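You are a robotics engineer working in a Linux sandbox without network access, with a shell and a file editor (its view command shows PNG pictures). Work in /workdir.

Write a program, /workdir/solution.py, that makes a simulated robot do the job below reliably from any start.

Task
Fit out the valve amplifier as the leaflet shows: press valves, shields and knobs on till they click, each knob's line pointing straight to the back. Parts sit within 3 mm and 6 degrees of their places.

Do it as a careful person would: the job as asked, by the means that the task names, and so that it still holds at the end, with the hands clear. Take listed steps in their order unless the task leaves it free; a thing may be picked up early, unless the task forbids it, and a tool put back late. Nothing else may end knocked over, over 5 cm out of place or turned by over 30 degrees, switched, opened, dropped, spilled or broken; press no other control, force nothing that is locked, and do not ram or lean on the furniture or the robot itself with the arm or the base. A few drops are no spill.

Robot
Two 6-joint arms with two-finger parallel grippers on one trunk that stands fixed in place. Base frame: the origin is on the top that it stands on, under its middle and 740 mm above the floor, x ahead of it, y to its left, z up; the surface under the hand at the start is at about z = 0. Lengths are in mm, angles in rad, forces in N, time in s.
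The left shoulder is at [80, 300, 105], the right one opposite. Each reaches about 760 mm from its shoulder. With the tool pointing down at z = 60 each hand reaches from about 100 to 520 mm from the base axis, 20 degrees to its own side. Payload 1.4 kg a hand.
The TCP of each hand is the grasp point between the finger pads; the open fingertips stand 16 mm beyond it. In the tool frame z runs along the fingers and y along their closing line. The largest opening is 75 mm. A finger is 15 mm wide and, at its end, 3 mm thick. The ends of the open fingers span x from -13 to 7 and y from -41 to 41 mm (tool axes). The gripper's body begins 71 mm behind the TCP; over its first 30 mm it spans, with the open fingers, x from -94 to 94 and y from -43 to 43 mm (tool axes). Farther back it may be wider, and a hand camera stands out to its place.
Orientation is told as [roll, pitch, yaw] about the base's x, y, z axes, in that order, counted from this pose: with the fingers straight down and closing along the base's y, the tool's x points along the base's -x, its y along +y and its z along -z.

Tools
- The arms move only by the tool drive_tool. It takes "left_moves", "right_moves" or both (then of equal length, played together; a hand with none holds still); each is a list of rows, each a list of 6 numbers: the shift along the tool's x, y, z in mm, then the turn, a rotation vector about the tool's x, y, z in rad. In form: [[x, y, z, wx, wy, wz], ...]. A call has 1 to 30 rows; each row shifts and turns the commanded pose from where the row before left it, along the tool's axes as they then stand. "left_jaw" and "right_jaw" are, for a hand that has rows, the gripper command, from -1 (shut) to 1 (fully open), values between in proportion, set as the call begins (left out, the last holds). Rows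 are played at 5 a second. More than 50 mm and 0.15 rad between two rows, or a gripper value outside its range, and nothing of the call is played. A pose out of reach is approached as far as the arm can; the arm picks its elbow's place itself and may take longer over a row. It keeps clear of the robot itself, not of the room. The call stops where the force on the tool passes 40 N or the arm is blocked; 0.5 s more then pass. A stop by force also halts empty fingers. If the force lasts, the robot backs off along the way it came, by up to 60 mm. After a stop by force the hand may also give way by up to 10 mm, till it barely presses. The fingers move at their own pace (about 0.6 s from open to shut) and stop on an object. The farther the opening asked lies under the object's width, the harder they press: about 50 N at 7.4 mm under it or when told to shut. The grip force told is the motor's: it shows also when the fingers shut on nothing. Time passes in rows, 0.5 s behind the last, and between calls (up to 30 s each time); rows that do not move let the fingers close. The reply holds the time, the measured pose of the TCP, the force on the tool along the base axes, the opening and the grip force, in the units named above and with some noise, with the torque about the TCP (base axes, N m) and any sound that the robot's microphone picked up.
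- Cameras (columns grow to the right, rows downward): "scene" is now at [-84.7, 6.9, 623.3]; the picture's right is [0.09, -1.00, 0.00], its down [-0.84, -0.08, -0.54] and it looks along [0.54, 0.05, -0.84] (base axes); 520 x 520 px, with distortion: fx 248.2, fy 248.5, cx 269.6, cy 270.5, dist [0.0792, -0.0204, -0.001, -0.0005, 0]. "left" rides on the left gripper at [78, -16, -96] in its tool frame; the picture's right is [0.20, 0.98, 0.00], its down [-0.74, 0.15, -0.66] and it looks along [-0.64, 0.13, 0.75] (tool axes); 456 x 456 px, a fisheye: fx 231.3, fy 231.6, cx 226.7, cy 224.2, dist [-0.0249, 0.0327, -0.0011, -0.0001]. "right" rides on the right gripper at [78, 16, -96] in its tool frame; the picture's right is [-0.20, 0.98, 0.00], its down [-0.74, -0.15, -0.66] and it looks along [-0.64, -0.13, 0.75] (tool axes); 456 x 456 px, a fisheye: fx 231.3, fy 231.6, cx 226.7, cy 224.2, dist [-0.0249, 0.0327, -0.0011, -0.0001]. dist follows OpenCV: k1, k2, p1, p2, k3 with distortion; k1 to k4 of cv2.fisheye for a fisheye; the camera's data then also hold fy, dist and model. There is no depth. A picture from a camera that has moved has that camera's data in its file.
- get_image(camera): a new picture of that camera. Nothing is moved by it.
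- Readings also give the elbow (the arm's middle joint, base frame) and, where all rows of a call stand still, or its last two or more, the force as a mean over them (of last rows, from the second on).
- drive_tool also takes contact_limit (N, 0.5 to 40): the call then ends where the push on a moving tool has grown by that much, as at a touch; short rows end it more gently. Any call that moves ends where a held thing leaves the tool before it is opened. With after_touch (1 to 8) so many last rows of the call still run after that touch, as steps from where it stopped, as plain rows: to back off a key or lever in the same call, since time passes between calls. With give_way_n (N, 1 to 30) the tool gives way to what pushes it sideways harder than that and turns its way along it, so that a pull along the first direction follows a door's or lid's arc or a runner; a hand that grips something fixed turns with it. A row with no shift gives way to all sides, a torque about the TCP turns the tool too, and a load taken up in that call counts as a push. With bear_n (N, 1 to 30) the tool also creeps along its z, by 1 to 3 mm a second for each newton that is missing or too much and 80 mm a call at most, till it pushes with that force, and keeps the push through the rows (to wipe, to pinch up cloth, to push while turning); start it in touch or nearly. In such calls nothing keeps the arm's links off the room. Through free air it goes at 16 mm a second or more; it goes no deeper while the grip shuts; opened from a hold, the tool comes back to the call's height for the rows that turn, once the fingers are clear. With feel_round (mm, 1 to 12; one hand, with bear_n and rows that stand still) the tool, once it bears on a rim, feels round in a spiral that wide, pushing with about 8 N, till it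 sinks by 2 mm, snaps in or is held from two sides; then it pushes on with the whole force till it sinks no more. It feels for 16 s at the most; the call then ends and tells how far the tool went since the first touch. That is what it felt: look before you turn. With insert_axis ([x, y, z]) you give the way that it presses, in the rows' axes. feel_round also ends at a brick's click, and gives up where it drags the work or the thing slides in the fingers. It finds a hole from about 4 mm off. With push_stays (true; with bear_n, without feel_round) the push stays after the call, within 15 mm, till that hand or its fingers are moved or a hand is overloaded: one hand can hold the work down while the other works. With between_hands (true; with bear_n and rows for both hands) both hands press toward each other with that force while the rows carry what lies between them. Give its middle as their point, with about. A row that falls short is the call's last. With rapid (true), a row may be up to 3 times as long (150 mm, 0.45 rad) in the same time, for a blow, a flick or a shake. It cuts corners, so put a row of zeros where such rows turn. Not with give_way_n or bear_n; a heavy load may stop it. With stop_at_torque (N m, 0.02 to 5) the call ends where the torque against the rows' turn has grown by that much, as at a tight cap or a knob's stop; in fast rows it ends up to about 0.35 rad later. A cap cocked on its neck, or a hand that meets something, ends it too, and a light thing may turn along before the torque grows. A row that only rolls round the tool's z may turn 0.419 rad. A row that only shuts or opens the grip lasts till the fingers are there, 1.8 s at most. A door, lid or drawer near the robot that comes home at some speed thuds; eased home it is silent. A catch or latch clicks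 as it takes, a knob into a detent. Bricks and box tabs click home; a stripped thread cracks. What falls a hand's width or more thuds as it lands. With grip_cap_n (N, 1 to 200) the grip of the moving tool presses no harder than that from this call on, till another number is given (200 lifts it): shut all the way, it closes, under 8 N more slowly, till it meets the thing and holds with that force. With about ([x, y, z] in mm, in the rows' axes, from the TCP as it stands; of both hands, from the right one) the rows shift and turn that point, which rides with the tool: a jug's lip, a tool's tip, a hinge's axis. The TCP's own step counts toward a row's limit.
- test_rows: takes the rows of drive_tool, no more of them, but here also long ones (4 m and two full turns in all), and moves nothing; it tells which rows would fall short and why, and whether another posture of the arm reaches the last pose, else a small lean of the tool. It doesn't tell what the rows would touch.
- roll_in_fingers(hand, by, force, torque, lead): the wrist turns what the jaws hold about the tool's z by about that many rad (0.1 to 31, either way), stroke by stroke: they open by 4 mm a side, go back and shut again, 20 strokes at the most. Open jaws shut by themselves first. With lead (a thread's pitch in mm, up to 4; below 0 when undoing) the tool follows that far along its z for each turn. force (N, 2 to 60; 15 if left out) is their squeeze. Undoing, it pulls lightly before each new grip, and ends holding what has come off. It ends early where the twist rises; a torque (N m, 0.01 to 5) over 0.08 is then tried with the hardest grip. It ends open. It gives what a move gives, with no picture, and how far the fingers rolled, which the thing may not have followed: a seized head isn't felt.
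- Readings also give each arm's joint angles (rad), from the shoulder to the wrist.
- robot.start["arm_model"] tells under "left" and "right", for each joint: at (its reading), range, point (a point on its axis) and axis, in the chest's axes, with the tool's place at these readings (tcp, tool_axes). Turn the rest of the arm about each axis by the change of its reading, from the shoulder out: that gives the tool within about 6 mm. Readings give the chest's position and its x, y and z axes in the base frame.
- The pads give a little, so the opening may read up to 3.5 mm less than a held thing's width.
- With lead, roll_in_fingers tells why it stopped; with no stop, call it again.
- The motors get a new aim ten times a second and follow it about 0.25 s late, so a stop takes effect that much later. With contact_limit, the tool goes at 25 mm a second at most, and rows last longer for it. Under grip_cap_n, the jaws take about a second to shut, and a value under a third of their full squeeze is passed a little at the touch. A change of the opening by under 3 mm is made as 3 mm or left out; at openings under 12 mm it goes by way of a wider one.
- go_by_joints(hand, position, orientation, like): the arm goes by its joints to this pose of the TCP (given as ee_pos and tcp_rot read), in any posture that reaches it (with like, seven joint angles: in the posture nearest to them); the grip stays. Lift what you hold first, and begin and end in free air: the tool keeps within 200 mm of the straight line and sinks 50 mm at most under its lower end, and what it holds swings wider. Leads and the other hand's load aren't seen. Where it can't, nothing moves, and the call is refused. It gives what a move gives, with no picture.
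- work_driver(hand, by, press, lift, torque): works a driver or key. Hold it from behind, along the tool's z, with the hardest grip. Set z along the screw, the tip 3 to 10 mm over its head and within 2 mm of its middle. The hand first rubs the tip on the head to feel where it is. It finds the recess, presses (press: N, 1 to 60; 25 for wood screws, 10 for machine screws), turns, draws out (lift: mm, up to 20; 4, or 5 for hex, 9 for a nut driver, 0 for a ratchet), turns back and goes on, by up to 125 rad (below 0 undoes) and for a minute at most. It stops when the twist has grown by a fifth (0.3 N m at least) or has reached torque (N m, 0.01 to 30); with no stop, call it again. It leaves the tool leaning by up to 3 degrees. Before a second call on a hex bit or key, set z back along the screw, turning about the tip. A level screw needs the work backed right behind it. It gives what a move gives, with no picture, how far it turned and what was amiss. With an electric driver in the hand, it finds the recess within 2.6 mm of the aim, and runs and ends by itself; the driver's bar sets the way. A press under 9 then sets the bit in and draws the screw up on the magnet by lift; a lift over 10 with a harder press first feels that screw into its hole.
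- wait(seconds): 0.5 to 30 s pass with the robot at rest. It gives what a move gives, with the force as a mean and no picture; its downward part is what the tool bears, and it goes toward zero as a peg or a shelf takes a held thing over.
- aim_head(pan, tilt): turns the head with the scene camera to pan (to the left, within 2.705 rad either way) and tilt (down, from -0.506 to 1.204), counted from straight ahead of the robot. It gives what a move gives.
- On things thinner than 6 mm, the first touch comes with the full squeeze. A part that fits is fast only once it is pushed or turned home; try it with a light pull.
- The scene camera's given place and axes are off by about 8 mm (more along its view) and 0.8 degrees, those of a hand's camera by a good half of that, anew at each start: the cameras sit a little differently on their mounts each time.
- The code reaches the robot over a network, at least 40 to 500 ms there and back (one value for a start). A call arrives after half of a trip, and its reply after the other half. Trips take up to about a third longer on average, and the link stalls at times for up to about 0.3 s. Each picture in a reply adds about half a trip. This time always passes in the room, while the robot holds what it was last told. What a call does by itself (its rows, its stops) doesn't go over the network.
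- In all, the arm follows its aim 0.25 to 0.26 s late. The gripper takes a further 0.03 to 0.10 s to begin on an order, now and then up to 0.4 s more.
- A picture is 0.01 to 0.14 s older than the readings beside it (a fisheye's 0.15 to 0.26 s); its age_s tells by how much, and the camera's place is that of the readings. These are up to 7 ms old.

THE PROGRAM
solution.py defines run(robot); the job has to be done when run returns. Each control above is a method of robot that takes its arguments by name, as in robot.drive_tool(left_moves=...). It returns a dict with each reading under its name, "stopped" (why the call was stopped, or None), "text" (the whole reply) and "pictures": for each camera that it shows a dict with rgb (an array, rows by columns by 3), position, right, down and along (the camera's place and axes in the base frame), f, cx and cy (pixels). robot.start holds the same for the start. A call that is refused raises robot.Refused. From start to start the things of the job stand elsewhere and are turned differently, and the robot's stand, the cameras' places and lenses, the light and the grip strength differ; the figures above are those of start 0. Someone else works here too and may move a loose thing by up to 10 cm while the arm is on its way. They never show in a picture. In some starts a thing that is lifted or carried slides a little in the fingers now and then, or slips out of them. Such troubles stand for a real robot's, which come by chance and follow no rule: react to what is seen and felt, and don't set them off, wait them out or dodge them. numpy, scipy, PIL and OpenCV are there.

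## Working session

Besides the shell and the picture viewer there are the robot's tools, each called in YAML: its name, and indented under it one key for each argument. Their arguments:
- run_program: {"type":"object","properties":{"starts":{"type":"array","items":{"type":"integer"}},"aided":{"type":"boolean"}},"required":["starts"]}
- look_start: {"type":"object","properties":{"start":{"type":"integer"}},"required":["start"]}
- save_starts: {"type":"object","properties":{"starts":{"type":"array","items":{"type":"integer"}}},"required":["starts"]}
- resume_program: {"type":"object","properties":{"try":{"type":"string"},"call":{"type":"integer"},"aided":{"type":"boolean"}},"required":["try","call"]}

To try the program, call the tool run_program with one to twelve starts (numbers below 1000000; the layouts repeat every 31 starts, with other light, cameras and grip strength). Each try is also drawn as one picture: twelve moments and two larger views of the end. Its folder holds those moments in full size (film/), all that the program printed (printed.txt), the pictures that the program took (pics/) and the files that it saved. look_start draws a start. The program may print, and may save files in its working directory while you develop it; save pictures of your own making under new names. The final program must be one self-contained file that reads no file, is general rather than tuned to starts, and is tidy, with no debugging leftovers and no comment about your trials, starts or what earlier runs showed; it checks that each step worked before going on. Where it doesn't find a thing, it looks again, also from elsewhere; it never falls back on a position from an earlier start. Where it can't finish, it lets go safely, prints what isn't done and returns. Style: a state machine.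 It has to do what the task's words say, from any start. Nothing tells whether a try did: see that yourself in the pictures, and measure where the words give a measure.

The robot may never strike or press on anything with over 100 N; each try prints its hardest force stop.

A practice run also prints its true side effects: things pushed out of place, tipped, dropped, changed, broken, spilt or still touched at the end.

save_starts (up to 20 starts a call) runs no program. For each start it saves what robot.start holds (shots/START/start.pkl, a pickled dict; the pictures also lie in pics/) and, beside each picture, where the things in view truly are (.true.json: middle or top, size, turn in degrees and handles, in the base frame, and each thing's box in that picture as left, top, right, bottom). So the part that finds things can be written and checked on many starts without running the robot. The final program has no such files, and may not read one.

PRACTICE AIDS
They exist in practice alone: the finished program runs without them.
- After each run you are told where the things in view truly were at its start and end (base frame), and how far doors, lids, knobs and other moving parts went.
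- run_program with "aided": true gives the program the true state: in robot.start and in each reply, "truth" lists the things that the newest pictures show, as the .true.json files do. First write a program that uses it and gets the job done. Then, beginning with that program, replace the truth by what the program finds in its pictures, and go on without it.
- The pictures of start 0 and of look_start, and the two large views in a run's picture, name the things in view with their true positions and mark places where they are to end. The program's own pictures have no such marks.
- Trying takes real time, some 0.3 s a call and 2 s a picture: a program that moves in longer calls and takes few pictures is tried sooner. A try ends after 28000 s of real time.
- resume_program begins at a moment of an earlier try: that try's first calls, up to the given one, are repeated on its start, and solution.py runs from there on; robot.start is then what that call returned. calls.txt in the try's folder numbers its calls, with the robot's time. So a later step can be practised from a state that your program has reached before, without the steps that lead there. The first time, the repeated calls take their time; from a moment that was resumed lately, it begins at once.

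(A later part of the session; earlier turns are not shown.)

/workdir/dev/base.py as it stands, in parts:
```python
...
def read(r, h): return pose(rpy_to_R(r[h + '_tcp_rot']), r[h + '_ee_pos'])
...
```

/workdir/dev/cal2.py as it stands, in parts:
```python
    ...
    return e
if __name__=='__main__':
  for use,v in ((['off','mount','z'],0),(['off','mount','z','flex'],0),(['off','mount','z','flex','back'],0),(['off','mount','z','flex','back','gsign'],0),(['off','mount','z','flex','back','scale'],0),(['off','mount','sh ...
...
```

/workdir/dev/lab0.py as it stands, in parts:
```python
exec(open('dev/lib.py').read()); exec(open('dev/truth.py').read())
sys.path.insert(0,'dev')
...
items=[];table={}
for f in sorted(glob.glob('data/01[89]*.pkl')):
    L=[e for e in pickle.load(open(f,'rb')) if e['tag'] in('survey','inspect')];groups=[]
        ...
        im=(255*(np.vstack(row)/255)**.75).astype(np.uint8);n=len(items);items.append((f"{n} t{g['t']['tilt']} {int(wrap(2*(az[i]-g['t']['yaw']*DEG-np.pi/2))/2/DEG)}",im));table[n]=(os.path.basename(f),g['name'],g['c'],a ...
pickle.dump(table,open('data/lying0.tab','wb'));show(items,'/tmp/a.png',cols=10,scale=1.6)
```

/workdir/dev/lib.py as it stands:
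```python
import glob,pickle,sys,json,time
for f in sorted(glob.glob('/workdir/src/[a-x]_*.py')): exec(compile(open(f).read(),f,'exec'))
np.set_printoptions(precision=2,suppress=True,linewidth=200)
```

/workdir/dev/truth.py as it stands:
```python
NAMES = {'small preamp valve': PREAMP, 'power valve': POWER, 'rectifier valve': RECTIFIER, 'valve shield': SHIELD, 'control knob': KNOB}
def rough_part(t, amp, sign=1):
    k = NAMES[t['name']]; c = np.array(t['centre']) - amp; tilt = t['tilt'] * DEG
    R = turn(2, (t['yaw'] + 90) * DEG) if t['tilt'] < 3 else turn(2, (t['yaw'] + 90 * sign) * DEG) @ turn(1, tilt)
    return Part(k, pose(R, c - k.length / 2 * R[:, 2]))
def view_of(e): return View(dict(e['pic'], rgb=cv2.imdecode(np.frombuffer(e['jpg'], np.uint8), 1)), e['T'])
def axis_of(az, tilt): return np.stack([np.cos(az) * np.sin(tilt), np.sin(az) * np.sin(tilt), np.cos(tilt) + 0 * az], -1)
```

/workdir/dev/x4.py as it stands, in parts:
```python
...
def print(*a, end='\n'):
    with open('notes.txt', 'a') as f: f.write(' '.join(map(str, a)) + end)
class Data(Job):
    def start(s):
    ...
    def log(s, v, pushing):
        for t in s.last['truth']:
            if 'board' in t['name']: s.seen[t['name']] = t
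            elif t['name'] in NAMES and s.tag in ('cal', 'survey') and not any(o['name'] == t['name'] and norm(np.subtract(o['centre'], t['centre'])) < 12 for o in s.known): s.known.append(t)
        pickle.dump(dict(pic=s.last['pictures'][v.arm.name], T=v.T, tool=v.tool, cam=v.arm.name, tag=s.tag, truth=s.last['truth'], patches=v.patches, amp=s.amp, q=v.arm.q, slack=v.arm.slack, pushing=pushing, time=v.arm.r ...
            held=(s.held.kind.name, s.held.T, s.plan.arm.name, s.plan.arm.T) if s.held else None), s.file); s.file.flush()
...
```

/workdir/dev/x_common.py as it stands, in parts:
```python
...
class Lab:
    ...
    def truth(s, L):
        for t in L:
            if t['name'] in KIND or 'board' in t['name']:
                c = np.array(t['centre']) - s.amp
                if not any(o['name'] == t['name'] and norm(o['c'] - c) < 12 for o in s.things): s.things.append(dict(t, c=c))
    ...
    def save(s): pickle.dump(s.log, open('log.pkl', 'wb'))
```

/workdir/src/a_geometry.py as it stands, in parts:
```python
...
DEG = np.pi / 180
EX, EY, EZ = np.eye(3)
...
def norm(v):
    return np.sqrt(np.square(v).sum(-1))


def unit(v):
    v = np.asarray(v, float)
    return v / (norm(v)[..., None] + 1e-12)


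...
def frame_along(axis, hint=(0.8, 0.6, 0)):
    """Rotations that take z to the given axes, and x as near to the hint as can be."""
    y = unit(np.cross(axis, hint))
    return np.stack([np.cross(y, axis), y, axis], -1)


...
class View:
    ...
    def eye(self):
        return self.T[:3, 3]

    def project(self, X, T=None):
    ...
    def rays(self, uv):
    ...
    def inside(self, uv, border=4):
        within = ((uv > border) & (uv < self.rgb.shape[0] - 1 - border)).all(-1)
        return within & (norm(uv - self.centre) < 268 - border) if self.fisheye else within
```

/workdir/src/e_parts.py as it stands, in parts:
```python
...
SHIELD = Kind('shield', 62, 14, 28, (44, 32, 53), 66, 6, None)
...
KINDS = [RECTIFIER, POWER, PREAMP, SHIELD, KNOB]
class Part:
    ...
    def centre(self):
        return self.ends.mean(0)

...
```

View /tmp/a.png

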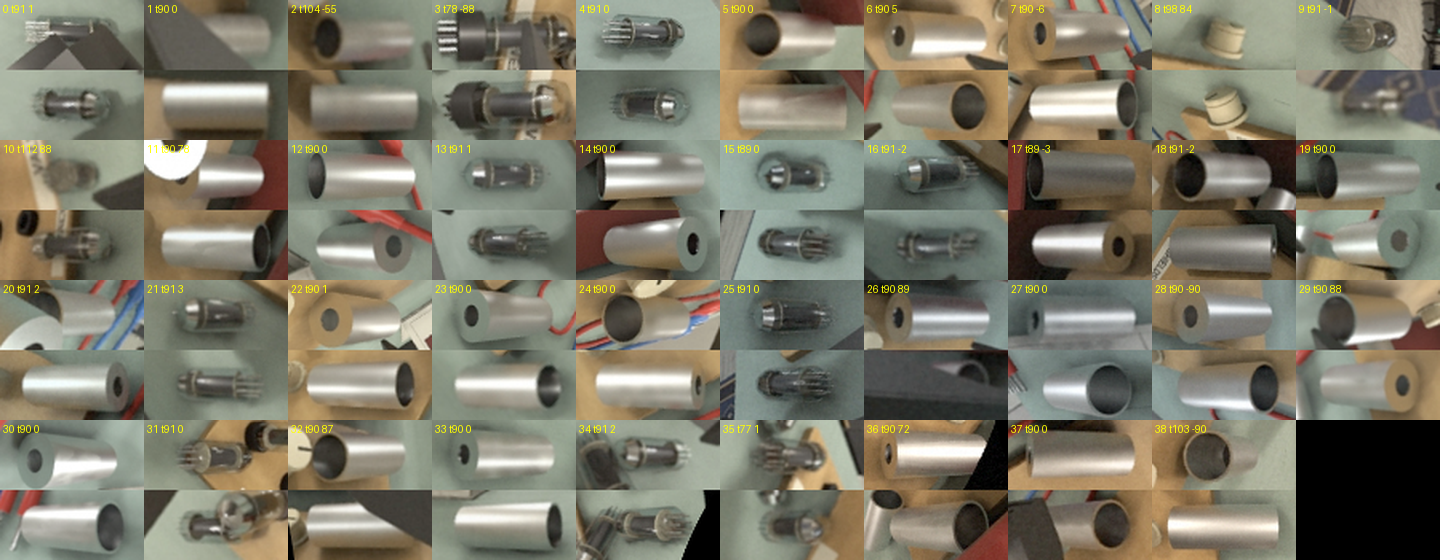

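```bash
cd /workdir && cat > src/f_sight.py <<'E'


# ---------------------------------------------------------------- seeing parts
# A small convolutional network looks at square cuts of a picture, scaled to PIXEL mm. Each cell of 4 by 4 pixels
# tells which kind of part it lies on, where that part's foot and top are, and how unsure it is of each.

PIXEL = 0.8
BLOCK = [(288, 32), (32, 32)]
LAYERS = [(108, 16), (64, 32), *BLOCK, (128, 32), *BLOCK * 5, (32, 12)]
DILATIONS = (1, 2, 4, 2)


def neighbours(x, step=1):
    height, width = x.shape[:2]
    x = np.pad(x, ((step, step), (step, step), (0, 0)))
    return np.concatenate([x[i:i + height, j:j + width] for i in (0, step, 2 * step) for j in (0, step, 2 * step)], -1)


def halved(x):
    return np.concatenate([x[i::2, j::2] for i in (0, 1) for j in (0, 1)], -1)


def network(rgb, weights):
    layers = iter(weights)

    def dense(x):
        matrix = next(layers)
        return (x.reshape(-1, x.shape[-1]) @ matrix[1:] + matrix[0]).reshape(*x.shape[:2], -1)

    def residual(x, step=1):
        return x + dense(np.maximum(dense(neighbours(x, step)), 0))

    x = np.log(rgb.astype(np.float32) + 10)
    fine = residual(dense(halved(np.maximum(dense(neighbours(halved(x - x.mean()))), 0))))
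    coarse = dense(halved(np.maximum(fine, 0)))
    for step in DILATIONS:
        coarse = residual(coarse, step)
    return dense(np.maximum(residual(fine + coarse.repeat(2, 0).repeat(2, 1)), 0))
E
cat > dev/labels0.py <<'E'
exec(open('dev/lib.py').read()); exec(open('dev/truth.py').read())
import os
table=pickle.load(open('data/lying0.tab','rb'));flip={6,7,11,13,15,16,21,22,23,25,26,27,28,30,33,34,36,37};skip={1,8,9}
out=[];cnt={}
for f in sorted(glob.glob('data/01[89]*.pkl')):
    for e in pickle.load(open(f,'rb')):
        labs=[];held=None
        if e['held']:
            k=next(k for k in KINDS if k.name==e['held'][0]);held=Part(k,(e['tool'] if e['cam']==e['held'][2] else e['held'][3])@e['held'][1])
        for t in e['truth']:
            if t['name'] not in NAMES: continue
            k=NAMES[t['name']];c=np.array(t['centre'])-e['amp'];a=None;why='unknown'
            if held and held.kind is k and norm(held.centre-c)<12:
                if abs(held.tilt/DEG-t['tilt'])<1.6 or t['tilt']<=1:
                    a=axis_of(np.arctan2(held.T[1,2],held.T[0,2]),(held.tilt+t['tilt']*DEG)/2 if t['tilt']>1 else t['tilt']*DEG*.5);why='held'
                    c=held.centre.clip(c-.5,c+.5)*.5+c*.5
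            elif t['tilt']<=1: a=EZ;why='stand'
            else:
                for n,(g,name,c0,az,tilt) in table.items():
                    if g==os.path.basename(f) and name==t['name'] and norm(c0-c)<5 and abs(tilt-t['tilt'])<3 and n not in skip: a=axis_of(az+np.pi*(n in flip),t['tilt']*DEG);why='lying'
            cnt[why]=cnt.get(why,0)+1;labs.append(dict(k=KINDS.index(k),c=c,a=a,why=why))
        labs=[l for l in labs if not(l['k']==2 and any(m['k']==3 and norm(m['c']-l['c'])<14 for m in labs))]
        out.append(dict(jpg=e['jpg'],pic=e['pic'],T=e['T'],labs=labs,noise=.3 if e['patches']>=10 else .7 if e['patches']>=5 else 1.6,tag=e['tag'],run=os.path.basename(f)))
print(cnt,len(out));pickle.dump(out,open('data/train0.set','wb'))
E
python3 dev/labels0.py
cat > dev/train.py <<'E'
import os
os.environ['OPENBLAS_NUM_THREADS']='1'
exec(open('dev/lib.py').read()); exec(open('dev/truth.py').read())
import multiprocessing as mp
cv2.setNumThreads(1)
N=128;F=np.float32
g1=(np.arange(17)*8+3.5-8+4-63.5)  # coarse grid for the warp
CELL=np.stack(np.meshgrid(np.arange(N//4)*4+1.5,np.arange(N//4)*4+1.5),-1)
GC=np.stack(np.meshgrid(*[(np.arange(18)-.5)*8-.5-63.5]*2),-1)
def crop(e,v,rng,target,aug=True):
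    d=target-v.eye;A=frame_along(unit(d),rng.normal(size=3));s=PIXEL*np.exp(rng.normal()*rng.choice([.06,.2])*aug)
    if rng.random()<.5: A=A*[1,-1,1]
    m=v.project(target+s*GC@A[:,:2].T).astype(F);m=cv2.resize(m,(144,144),interpolation=cv2.INTER_LINEAR)[8:-8,8:-8]
    im=cv2.remap(v.rgb,m,None,cv2.INTER_LINEAR).astype(F)
    if aug:
        if rng.random()<.3: im=cv2.GaussianBlur(im,(0,0),rng.uniform(.4,1.1))
        im=255*(im/255)**F(np.exp(rng.normal()*.15))*np.exp(rng.normal()*.22+rng.normal(size=3)*.07).astype(F)
        if rng.random()<.5: grey=im.mean(2,keepdims=True);im=grey+(im-grey)*F(np.exp(rng.normal()*.2))
        if rng.random()<.4: im+=cv2.resize(rng.standard_normal((96,96,3),F),(N,N))*F(rng.uniform(1,6))
        im=im.clip(0,255)
    cls=np.zeros((N//4,N//4),int);w=np.ones(cls.shape,F);off=np.zeros(cls.shape+(2,2),F);depth=np.full(cls.shape,1e9);D=norm(d)
    for l in e['labs']:
        k=KINDS[l['k']];a=l['a'];P=(l['c']+np.outer([-.5,.5],(a if a is not None else 0*EZ)*k.length)-v.eye)@A
        if P[:,2].min()<30: continue
        p=P[:,:2]/P[:,2:]*D/s+63.5;z=P[:,2].mean();sc=D/z*PIXEL/s
        if np.abs(p.mean(0)-63.5).max()>130: continue
        if a is None: m=norm(CELL-p[0])<(k.length/2+10)*sc/PIXEL;w[m]=0;cls[m]=0;depth[m]=0;continue
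        q=p.mean(0)+(p-p.mean(0))*(1-min(1.2*k.radius/k.length,.5));u=q[1]-q[0];t=((CELL-q[0])@u/(u@u+1e-6)).clip(0,1);dist=norm(CELL-q[0]-t[...,None]*u)/(sc/PIXEL)
        zz=z-12*(k is SHIELD);inside=(dist<k.radius*.85)&(zz<depth)&(m_ok if False else True)
        w[(dist<k.radius*1.25+1)&(cls==0)]=0
        cls[inside]=l['k']+1;depth[inside]=zz;off[inside]=(p-CELL[inside][:,None]);w[inside]=1 if .6<sc<1.7 else 0
        if not .6<sc<1.7: cls[inside]=0
    black=im[2::4,2::4].max(2)<=(14 if aug else 3);black&=~v.inside(cv2.resize(v.project(target+s*GC[1:-1,1:-1]@A[:,:2].T).astype(F),(32,32)),0);cls[black]=0
    return im,cls,w,off,e['noise']/PIXEL
def batch(S,rng,n):
    while n>0:
        e=S[rng.choice(len(S),p=PS)];v=view_of(e);c=np.array([l['c'] for l in e['labs']]).reshape(-1,3)
        p=np.array([{'held':5,'lying':3,'stand':1,'unknown':.01}[l['why']] for l in e['labs']])*(norm(c-v.eye)<400)*v.inside(v.project(c),5)*(200/norm(c-v.eye))**1.5 if len(c) else np.zeros(0)
        for _ in range(2):
            if p.sum()>0 and rng.random()<.85: t=c[rng.choice(len(c),p=p/p.sum())]+rng.normal(size=3)*[1,1,.6]*rng.choice([5,14,25])
            else:
                r=v.rays(rng.uniform(50,400,2));t=v.eye+r*np.clip((v.eye[2]-rng.uniform(10,80))/max(-r[2],.01),100,420)
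            n-=1;yield crop(e,v,rng,t)
def nb_back(g,step):
    H,W=g.shape[:2];C=g.shape[2]//9;o=np.zeros((H+2*step,W+2*step,C),F);g=g.reshape(H,W,9,C)
    for t in range(9): i,j=t//3*step,t%3*step;o[i:i+H,j:j+W]+=g[:,:,t]
    return o[step:-step,step:-step]
def nb(x,step=1):
    H,W,C=x.shape;p=np.zeros((H+2*step,W+2*step,C),F);p[step:-step,step:-step]=x;s=p.strides
    return np.lib.stride_tricks.as_strided(p,(H,W,3,3,C),(s[0],s[1],s[0]*step,s[1]*step,s[2])).reshape(H,W,9*C)
def s2d(x): H,W,C=x.shape;return x.reshape(H//2,2,W//2,2,C).transpose(0,2,1,3,4).reshape(H//2,W//2,4*C)
def d2s(x): H,W,C=x.shape;return x.reshape(H,W,2,2,C//4).transpose(0,2,1,3,4).reshape(2*H,2*W,C//4)
def step(Wt,FL,G,im,cls,w,off,noise):
    X={}
    def dense(i,x): X[i]=x.reshape(-1,x.shape[-1]);y=X[i]@Wt[i][1:];y+=Wt[i][0];return y.reshape(*x.shape[:2],-1)
    def back(i,g,need=True):
        g2=g.reshape(-1,g.shape[-1]);G[i][1:]+=X[i].T@g2;G[i][0]+=ONE[:len(g2)]@g2
        if need: return (g2@Wt[i][1:].T).reshape(*g.shape[:2],-1)
    def act(i,g): g*=(X[i]>0).reshape(g.shape);return g
    def res(i,x,d=1): return x+dense(i+1,np.maximum(dense(i,nb(x,d)),0))
    def res_back(i,g,d=1):
        h=act(i+1,back(i+1,g));back(i,h,False);return g+(nb(h,d).reshape(-1,9*h.shape[2])@FL[i]).reshape(g.shape)
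    x=np.log(im+F(10));x-=x.mean()
    fine=res(2,dense(1,s2d(np.maximum(dense(0,nb(s2d(x))),0))));c=dense(4,s2d(np.maximum(fine,0)))
    for j,d in enumerate(DILATIONS): c=res(5+2*j,c,d)
    j=5+2*len(DILATIONS);y=dense(j+2,np.maximum(res(j,fine+c.repeat(2,0).repeat(2,1)),0))
    g=np.zeros_like(y);z=y[...,:6];p=np.exp(z-z.max(-1,keepdims=True));p/=p.sum(-1,keepdims=True);oh=np.eye(6,dtype=F)[cls];pt=(p*oh).sum(-1)
    g[...,:6]=(p-oh)*(w*(.5+1-pt))[...,None];ce=-(np.log(pt+1e-9)*w).sum();m=(cls>0)&(w>0);stat=[ce/100,0,0,0,0]
    if m.any():
        e=y[m][:,6:10].reshape(-1,2,2)*16-off[m];r=np.sqrt(np.square(e).sum(-1)+.04);s0=np.exp(y[m][:,10:].clip(-3,4));s=s0+noise;k=.25*np.sqrt(s)*(.6 if noise>1.5 else 1)
        g[m,6:10]=(e/(r*s)[...,None]*k[...,None]*16).reshape(-1,4)*.25;g[m,10:]=(2/s-r/s**2)*s0*k*.5
        stat[1:3]=np.log(r).sum()/2,len(r)
        if noise<.5:
            near=norm(off[m])<10;stat[3:]=np.log(r[near]).sum(),near.sum()
    g=res_back(j,act(j+2,back(j+2,g/100)));gc=g[::2,::2]+g[1::2,::2]+g[::2,1::2]+g[1::2,1::2]
    for j,d in list(enumerate(DILATIONS))[::-1]: gc=res_back(5+2*j,gc,d)
    g=res_back(2,g+d2s(act(4,back(4,gc))));back(0,d2s(act(1,back(1,g))),False);return stat
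ONE=np.ones(8192,F)
def split(flat):
    o=[];i=0
    for a,b in LAYERS: o.append(flat[i:i+(a+1)*b].reshape(a+1,b));i+=(a+1)*b
    return o
SIZE=sum((a+1)*b for a,b in LAYERS)
def grads(flat,out,rng,B):
    Wt=split(flat);out[:]=0;G=split(out);FL={i:np.ascontiguousarray(W[1:].reshape(9,-1,W.shape[1])[::-1].transpose(0,2,1).reshape(9*W.shape[1],-1)) for i,W in enumerate(Wt) if len(W)==289}
    return np.sum([step(Wt,FL,G,*s) for s in batch(S,rng,B)],0)
def orth(M):
    T=M.shape[0]>M.shape[1];X=(M.T if T else M)/(np.linalg.norm(M)+1e-9)
    for _ in range(5): A=X@X.T;X=3.4445*X+(-4.775*A+2.0315*A@A)@X
    return X.T if T else X
def quantised(flat,levels=LEVELS if 'LEVELS' in globals() else 5.):
    q=flat.copy()
    for i,W in enumerate(split(q)):
        s=W[1:].std()/(levels if len(W)==289 else 4*levels);W[1:]=np.round(W[1:]/s).clip(-127,127)*s
    return q
if __name__=='__main__':
    name,sets,steps,lr=sys.argv[1],sys.argv[2],int(sys.argv[3]),float(sys.argv[4]);B=8
    S=[e for f in sets.split(',') for e in pickle.load(open(f,'rb'))];PS=np.array([e.get('weight',{'cal':.4,'survey':1.5,'inspect':1.5,'held':.6,'watch':.6}.get(e['tag'],1)) for e in S]);PS/=PS.sum()
    sh=[np.frombuffer(mp.RawArray('f',SIZE),F) for _ in range(2)];rng=np.random.default_rng(int(time.time()));flat=np.zeros(SIZE,F)
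    for i,W in enumerate(split(flat)): W[1:]=rng.normal(size=W[1:].shape)*np.sqrt(2/len(W))*(.2 if len(W)==33 else 1)
    split(flat)[-1][0,[0,10,11]]=3,2,2
    if len(sys.argv)>5: flat=np.load(sys.argv[5])
    a,b=mp.Pipe()
    def work():
        r=np.random.default_rng(int(time.time())+1)
        while b.recv(): b.send(grads(sh[0],sh[1],r,B))
    mp.get_context('fork').Process(target=work,daemon=True).start()
    g=np.zeros(SIZE,F);m=g.copy();v=g.copy();acc=0;t0=time.time();gn=None
    for it in range(1,steps+1):
        sh[0][:]=flat;a.send(1);st=grads(sh[0],g,rng,B)+a.recv();g+=sh[1];acc=acc+st
        n=np.linalg.norm(g);gn=n if gn is None else .98*gn+.02*min(n,2*gn);g*=min(1,1.5*gn/n)
        rate=lr*min(it/200,1,(steps-it)/(.7*steps)+.005);m=.95*m+.05*g;v=.995*v+.005*g*g;adam=m/(1-.95**it)/(np.sqrt(v/(1-.995**it))+1e-9);nest=.95*m+.05*g
        for i,(W,M,A) in enumerate(zip(split(flat),split(nest),split(adam))):
            if i==len(LAYERS)-1: W-=rate*.15*A
            else: W[0]-=rate*.2*A[0];W[1:]-=rate*(orth(M[1:])+.02*W[1:])
        if it%1000==0 or it==100:
            k=100 if it==100 else 1000;print(it,f'{time.time()-t0:.0f}s ce {acc[0]/k/16:.3f} err {np.exp(acc[1]/acc[2]):.2f} near {np.exp(acc[3]/max(acc[4],1)):.2f}',flush=True);acc=0;np.save(f'data/{name}.npy',flat)
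    np.save(f'data/{name}.npy',flat)
E
nohup python3 dev/train.py net0 data/train0.set 20000 0.012 > data/net0.log 2>&1 &
sleep 100; cat data/net0.log
```

```text
{'stand': 23006, 'lying': 7212, 'unknown': 2688, 'held': 1363} 2714
100 8s ce 7.051 err 30.17 near 6.55
1000 81s ce 3.871 err 25.93 near 8.38
```

```bash
cd /workdir; cat data/net0.log; ps aux | grep train.py | head; wc -l src/*.py dev/*.py
```

```text
100 8s ce 7.051 err 30.17 near 6.55
1000 81s ce 3.871 err 25.93 near 8.38
agent     3489  0.0  0.0   4324  2652 ?        S    16:34   0:00 grep train.py
   225 src/a_geometry.py
   202 src/b_amp.py
   165 src/c_space.py
   205 src/d_arm.py
    70 src/e_parts.py
    38 src/f_sight.py
   127 src/g_plan.py
   174 src/h_job.py
    46 dev/amp.py
   161 dev/base.py
    23 dev/cal1.py
    37 dev/cal2.py
    28 dev/lab0.py
    24 dev/labels0.py
     3 dev/lib.py
    48 dev/meas.py
    33 dev/mkmap.py
    48 dev/mkmap2.py
    49 dev/mkmap3.py
    14 dev/pack.py
    11 dev/show.py
    21 dev/stiff.py
    24 dev/t_cal.py
    23 dev/t_fric.py
    15 dev/t_id.py
    25 dev/t_plan.py
    39 dev/t_self.py
    23 dev/t_self2.py
   118 dev/train.py
     7 dev/truth.py
    48 dev/x1.py
    30 dev/x2.py
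    53 dev/x3.py
    89 dev/x4.py
    85 dev/x_common.py
  2331 total
```

```bash
cd /workdir; cat dev/train.py; cat src/f_sight.py
```

```text
import os
os.environ['OPENBLAS_NUM_THREADS']='1'
exec(open('dev/lib.py').read()); exec(open('dev/truth.py').read())
import multiprocessing as mp
cv2.setNumThreads(1)
N=128;F=np.float32
g1=(np.arange(17)*8+3.5-8+4-63.5)  # coarse grid for the warp
CELL=np.stack(np.meshgrid(np.arange(N//4)*4+1.5,np.arange(N//4)*4+1.5),-1)
GC=np.stack(np.meshgrid(*[(np.arange(18)-.5)*8-.5-63.5]*2),-1)
def crop(e,v,rng,target,aug=True):
    d=target-v.eye;A=frame_along(unit(d),rng.normal(size=3));s=PIXEL*np.exp(rng.normal()*rng.choice([.06,.2])*aug)
    if rng.random()<.5: A=A*[1,-1,1]
    m=v.project(target+s*GC@A[:,:2].T).astype(F);m=cv2.resize(m,(144,144),interpolation=cv2.INTER_LINEAR)[8:-8,8:-8]
    im=cv2.remap(v.rgb,m,None,cv2.INTER_LINEAR).astype(F)
    if aug:
        if rng.random()<.3: im=cv2.GaussianBlur(im,(0,0),rng.uniform(.4,1.1))
        im=255*(im/255)**F(np.exp(rng.normal()*.15))*np.exp(rng.normal()*.22+rng.normal(size=3)*.07).astype(F)
        if rng.random()<.5: grey=im.mean(2,keepdims=True);im=grey+(im-grey)*F(np.exp(rng.normal()*.2))
        if rng.random()<.4: im+=cv2.resize(rng.standard_normal((96,96,3),F),(N,N))*F(rng.uniform(1,6))
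        im=im.clip(0,255)
    cls=np.zeros((N//4,N//4),int);w=np.ones(cls.shape,F);off=np.zeros(cls.shape+(2,2),F);depth=np.full(cls.shape,1e9);D=norm(d)
    for l in e['labs']:
        k=KINDS[l['k']];a=l['a'];P=(l['c']+np.outer([-.5,.5],(a if a is not None else 0*EZ)*k.length)-v.eye)@A
        if P[:,2].min()<30: continue
        p=P[:,:2]/P[:,2:]*D/s+63.5;z=P[:,2].mean();sc=D/z*PIXEL/s
        if np.abs(p.mean(0)-63.5).max()>130: continue
        if a is None: m=norm(CELL-p[0])<(k.length/2+10)*sc/PIXEL;w[m]=0;cls[m]=0;depth[m]=0;continue
        q=p.mean(0)+(p-p.mean(0))*(1-min(1.2*k.radius/k.length,.5));u=q[1]-q[0];t=((CELL-q[0])@u/(u@u+1e-6)).clip(0,1);dist=norm(CELL-q[0]-t[...,None]*u)/(sc/PIXEL)
        zz=z-12*(k is SHIELD);inside=(dist<k.radius*.85)&(zz<depth)&(m_ok if False else True)
        w[(dist<k.radius*1.25+1)&(cls==0)]=0
        cls[inside]=l['k']+1;depth[inside]=zz;off[inside]=(p-CELL[inside][:,None]);w[inside]=1 if .6<sc<1.7 else 0
        if not .6<sc<1.7: cls[inside]=0
    black=im[2::4,2::4].max(2)<=(14 if aug else 3);black&=~v.inside(cv2.resize(v.project(target+s*GC[1:-1,1:-1]@A[:,:2].T).astype(F),(32,32)),0);cls[black]=0
    return im,cls,w,off,e['noise']/PIXEL
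def batch(S,rng,n):
    while n>0:
        e=S[rng.choice(len(S),p=PS)];v=view_of(e);c=np.array([l['c'] for l in e['labs']]).reshape(-1,3)
        p=np.array([{'held':5,'lying':3,'stand':1,'unknown':.01}[l['why']] for l in e['labs']])*(norm(c-v.eye)<400)*v.inside(v.project(c),5)*(200/norm(c-v.eye))**1.5 if len(c) else np.zeros(0)
        for _ in range(2):
            if p.sum()>0 and rng.random()<.85: t=c[rng.choice(len(c),p=p/p.sum())]+rng.normal(size=3)*[1,1,.6]*rng.choice([5,14,25])
            else:
                r=v.rays(rng.uniform(50,400,2));t=v.eye+r*np.clip((v.eye[2]-rng.uniform(10,80))/max(-r[2],.01),100,420)
            n-=1;yield crop(e,v,rng,t)
def nb_back(g,step):
    H,W=g.shape[:2];C=g.shape[2]//9;o=np.zeros((H+2*step,W+2*step,C),F);g=g.reshape(H,W,9,C)
    for t in range(9): i,j=t//3*step,t%3*step;o[i:i+H,j:j+W]+=g[:,:,t]
    return o[step:-step,step:-step]
def nb(x,step=1):
    H,W,C=x.shape;p=np.zeros((H+2*step,W+2*step,C),F);p[step:-step,step:-step]=x;s=p.strides
    return np.lib.stride_tricks.as_strided(p,(H,W,3,3,C),(s[0],s[1],s[0]*step,s[1]*step,s[2])).reshape(H,W,9*C)
def s2d(x): H,W,C=x.shape;return x.reshape(H//2,2,W//2,2,C).transpose(0,2,1,3,4).reshape(H//2,W//2,4*C)
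def d2s(x): H,W,C=x.shape;return x.reshape(H,W,2,2,C//4).transpose(0,2,1,3,4).reshape(2*H,2*W,C//4)
def step(Wt,FL,G,im,cls,w,off,noise):
    X={}
    def dense(i,x): X[i]=x.reshape(-1,x.shape[-1]);y=X[i]@Wt[i][1:];y+=Wt[i][0];return y.reshape(*x.shape[:2],-1)
    def back(i,g,need=True):
        g2=g.reshape(-1,g.shape[-1]);G[i][1:]+=X[i].T@g2;G[i][0]+=ONE[:len(g2)]@g2
        if need: return (g2@Wt[i][1:].T).reshape(*g.shape[:2],-1)
    def act(i,g): g*=(X[i]>0).reshape(g.shape);return g
    def res(i,x,d=1): return x+dense(i+1,np.maximum(dense(i,nb(x,d)),0))
    def res_back(i,g,d=1):
        h=act(i+1,back(i+1,g));back(i,h,False);return g+(nb(h,d).reshape(-1,9*h.shape[2])@FL[i]).reshape(g.shape)
    x=np.log(im+F(10));x-=x.mean()
    fine=res(2,dense(1,s2d(np.maximum(dense(0,nb(s2d(x))),0))));c=dense(4,s2d(np.maximum(fine,0)))
    for j,d in enumerate(DILATIONS): c=res(5+2*j,c,d)
    j=5+2*len(DILATIONS);y=dense(j+2,np.maximum(res(j,fine+c.repeat(2,0).repeat(2,1)),0))
    g=np.zeros_like(y);z=y[...,:6];p=np.exp(z-z.max(-1,keepdims=True));p/=p.sum(-1,keepdims=True);oh=np.eye(6,dtype=F)[cls];pt=(p*oh).sum(-1)
    g[...,:6]=(p-oh)*(w*(.5+1-pt))[...,None];ce=-(np.log(pt+1e-9)*w).sum();m=(cls>0)&(w>0);stat=[ce/100,0,0,0,0]
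    if m.any():
        e=y[m][:,6:10].reshape(-1,2,2)*16-off[m];r=np.sqrt(np.square(e).sum(-1)+.04);s0=np.exp(y[m][:,10:].clip(-3,4));s=s0+noise;k=.25*np.sqrt(s)*(.6 if noise>1.5 else 1)
        g[m,6:10]=(e/(r*s)[...,None]*k[...,None]*16).reshape(-1,4)*.25;g[m,10:]=(2/s-r/s**2)*s0*k*.5
        stat[1:3]=np.log(r).sum()/2,len(r)
        if noise<.5:
            near=norm(off[m])<10;stat[3:]=np.log(r[near]).sum(),near.sum()
    g=res_back(j,act(j+2,back(j+2,g/100)));gc=g[::2,::2]+g[1::2,::2]+g[::2,1::2]+g[1::2,1::2]
    for j,d in list(enumerate(DILATIONS))[::-1]: gc=res_back(5+2*j,gc,d)
    g=res_back(2,g+d2s(act(4,back(4,gc))));back(0,d2s(act(1,back(1,g))),False);return stat
ONE=np.ones(8192,F)
def split(flat):
    o=[];i=0
    for a,b in LAYERS: o.append(flat[i:i+(a+1)*b].reshape(a+1,b));i+=(a+1)*b
    return o
SIZE=sum((a+1)*b for a,b in LAYERS)
def grads(flat,out,rng,B):
    Wt=split(flat);out[:]=0;G=split(out);FL={i:np.ascontiguousarray(W[1:].reshape(9,-1,W.shape[1])[::-1].transpose(0,2,1).reshape(9*W.shape[1],-1)) for i,W in enumerate(Wt) if len(W)==289}
    return np.sum([step(Wt,FL,G,*s) for s in batch(S,rng,B)],0)
def orth(M):
    T=M.shape[0]>M.shape[1];X=(M.T if T else M)/(np.linalg.norm(M)+1e-9)
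    for _ in range(5): A=X@X.T;X=3.4445*X+(-4.775*A+2.0315*A@A)@X
    return X.T if T else X
def quantised(flat,levels=LEVELS if 'LEVELS' in globals() else 5.):
    q=flat.copy()
    for i,W in enumerate(split(q)):
        s=W[1:].std()/(levels if len(W)==289 else 4*levels);W[1:]=np.round(W[1:]/s).clip(-127,127)*s
    return q
if __name__=='__main__':
    name,sets,steps,lr=sys.argv[1],sys.argv[2],int(sys.argv[3]),float(sys.argv[4]);B=8
    S=[e for f in sets.split(',') for e in pickle.load(open(f,'rb'))];PS=np.array([e.get('weight',{'cal':.4,'survey':1.5,'inspect':1.5,'held':.6,'watch':.6}.get(e['tag'],1)) for e in S]);PS/=PS.sum()
    sh=[np.frombuffer(mp.RawArray('f',SIZE),F) for _ in range(2)];rng=np.random.default_rng(int(time.time()));flat=np.zeros(SIZE,F)
    for i,W in enumerate(split(flat)): W[1:]=rng.normal(size=W[1:].shape)*np.sqrt(2/len(W))*(.2 if len(W)==33 else 1)
    split(flat)[-1][0,[0,10,11]]=3,2,2
    if len(sys.argv)>5: flat=np.load(sys.argv[5])
    a,b=mp.Pipe()
    def work():
        r=np.random.default_rng(int(time.time())+1)
        while b.recv(): b.send(grads(sh[0],sh[1],r,B))
    mp.get_context('fork').Process(target=work,daemon=True).start()
    g=np.zeros(SIZE,F);m=g.copy();v=g.copy();acc=0;t0=time.time();gn=None
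    for it in range(1,steps+1):
        sh[0][:]=flat;a.send(1);st=grads(sh[0],g,rng,B)+a.recv();g+=sh[1];acc=acc+st
        n=np.linalg.norm(g);gn=n if gn is None else .98*gn+.02*min(n,2*gn);g*=min(1,1.5*gn/n)
        rate=lr*min(it/200,1,(steps-it)/(.7*steps)+.005);m=.95*m+.05*g;v=.995*v+.005*g*g;adam=m/(1-.95**it)/(np.sqrt(v/(1-.995**it))+1e-9);nest=.95*m+.05*g
        for i,(W,M,A) in enumerate(zip(split(flat),split(nest),split(adam))):
            if i==len(LAYERS)-1: W-=rate*.15*A
            else: W[0]-=rate*.2*A[0];W[1:]-=rate*(orth(M[1:])+.02*W[1:])
        if it%1000==0 or it==100:
            k=100 if it==100 else 1000;print(it,f'{time.time()-t0:.0f}s ce {acc[0]/k/16:.3f} err {np.exp(acc[1]/acc[2]):.2f} near {np.exp(acc[3]/max(acc[4],1)):.2f}',flush=True);acc=0;np.save(f'data/{name}.npy',flat)
    np.save(f'data/{name}.npy',flat)


# ---------------------------------------------------------------- seeing parts
# A small convolutional network looks at square cuts of a picture, scaled to PIXEL mm. Each cell of 4 by 4 pixels
# tells which kind of part it lies on, where that part's foot and top are, and how unsure it is of each.

PIXEL = 0.8
BLOCK = [(288, 32), (32, 32)]
LAYERS = [(108, 16), (64, 32), *BLOCK, (128, 32), *BLOCK * 5, (32, 12)]
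DILATIONS = (1, 2, 4, 2)


def neighbours(x, step=1):
    height, width = x.shape[:2]
    x = np.pad(x, ((step, step), (step, step), (0, 0)))
    return np.concatenate([x[i:i + height, j:j + width] for i in (0, step, 2 * step) for j in (0, step, 2 * step)], -1)


def halved(x):
    return np.concatenate([x[i::2, j::2] for i in (0, 1) for j in (0, 1)], -1)


def network(rgb, weights):
    layers = iter(weights)

    def dense(x):
        matrix = next(layers)
        return (x.reshape(-1, x.shape[-1]) @ matrix[1:] + matrix[0]).reshape(*x.shape[:2], -1)

    def residual(x, step=1):
        return x + dense(np.maximum(dense(neighbours(x, step)), 0))

    x = np.log(rgb.astype(np.float32) + 10)
    fine = residual(dense(halved(np.maximum(dense(neighbours(halved(x - x.mean()))), 0))))
    coarse = dense(halved(np.maximum(fine, 0)))
    for step in DILATIONS:
        coarse = residual(coarse, step)
    return dense(np.maximum(residual(fine + coarse.repeat(2, 0).repeat(2, 1)), 0))
```

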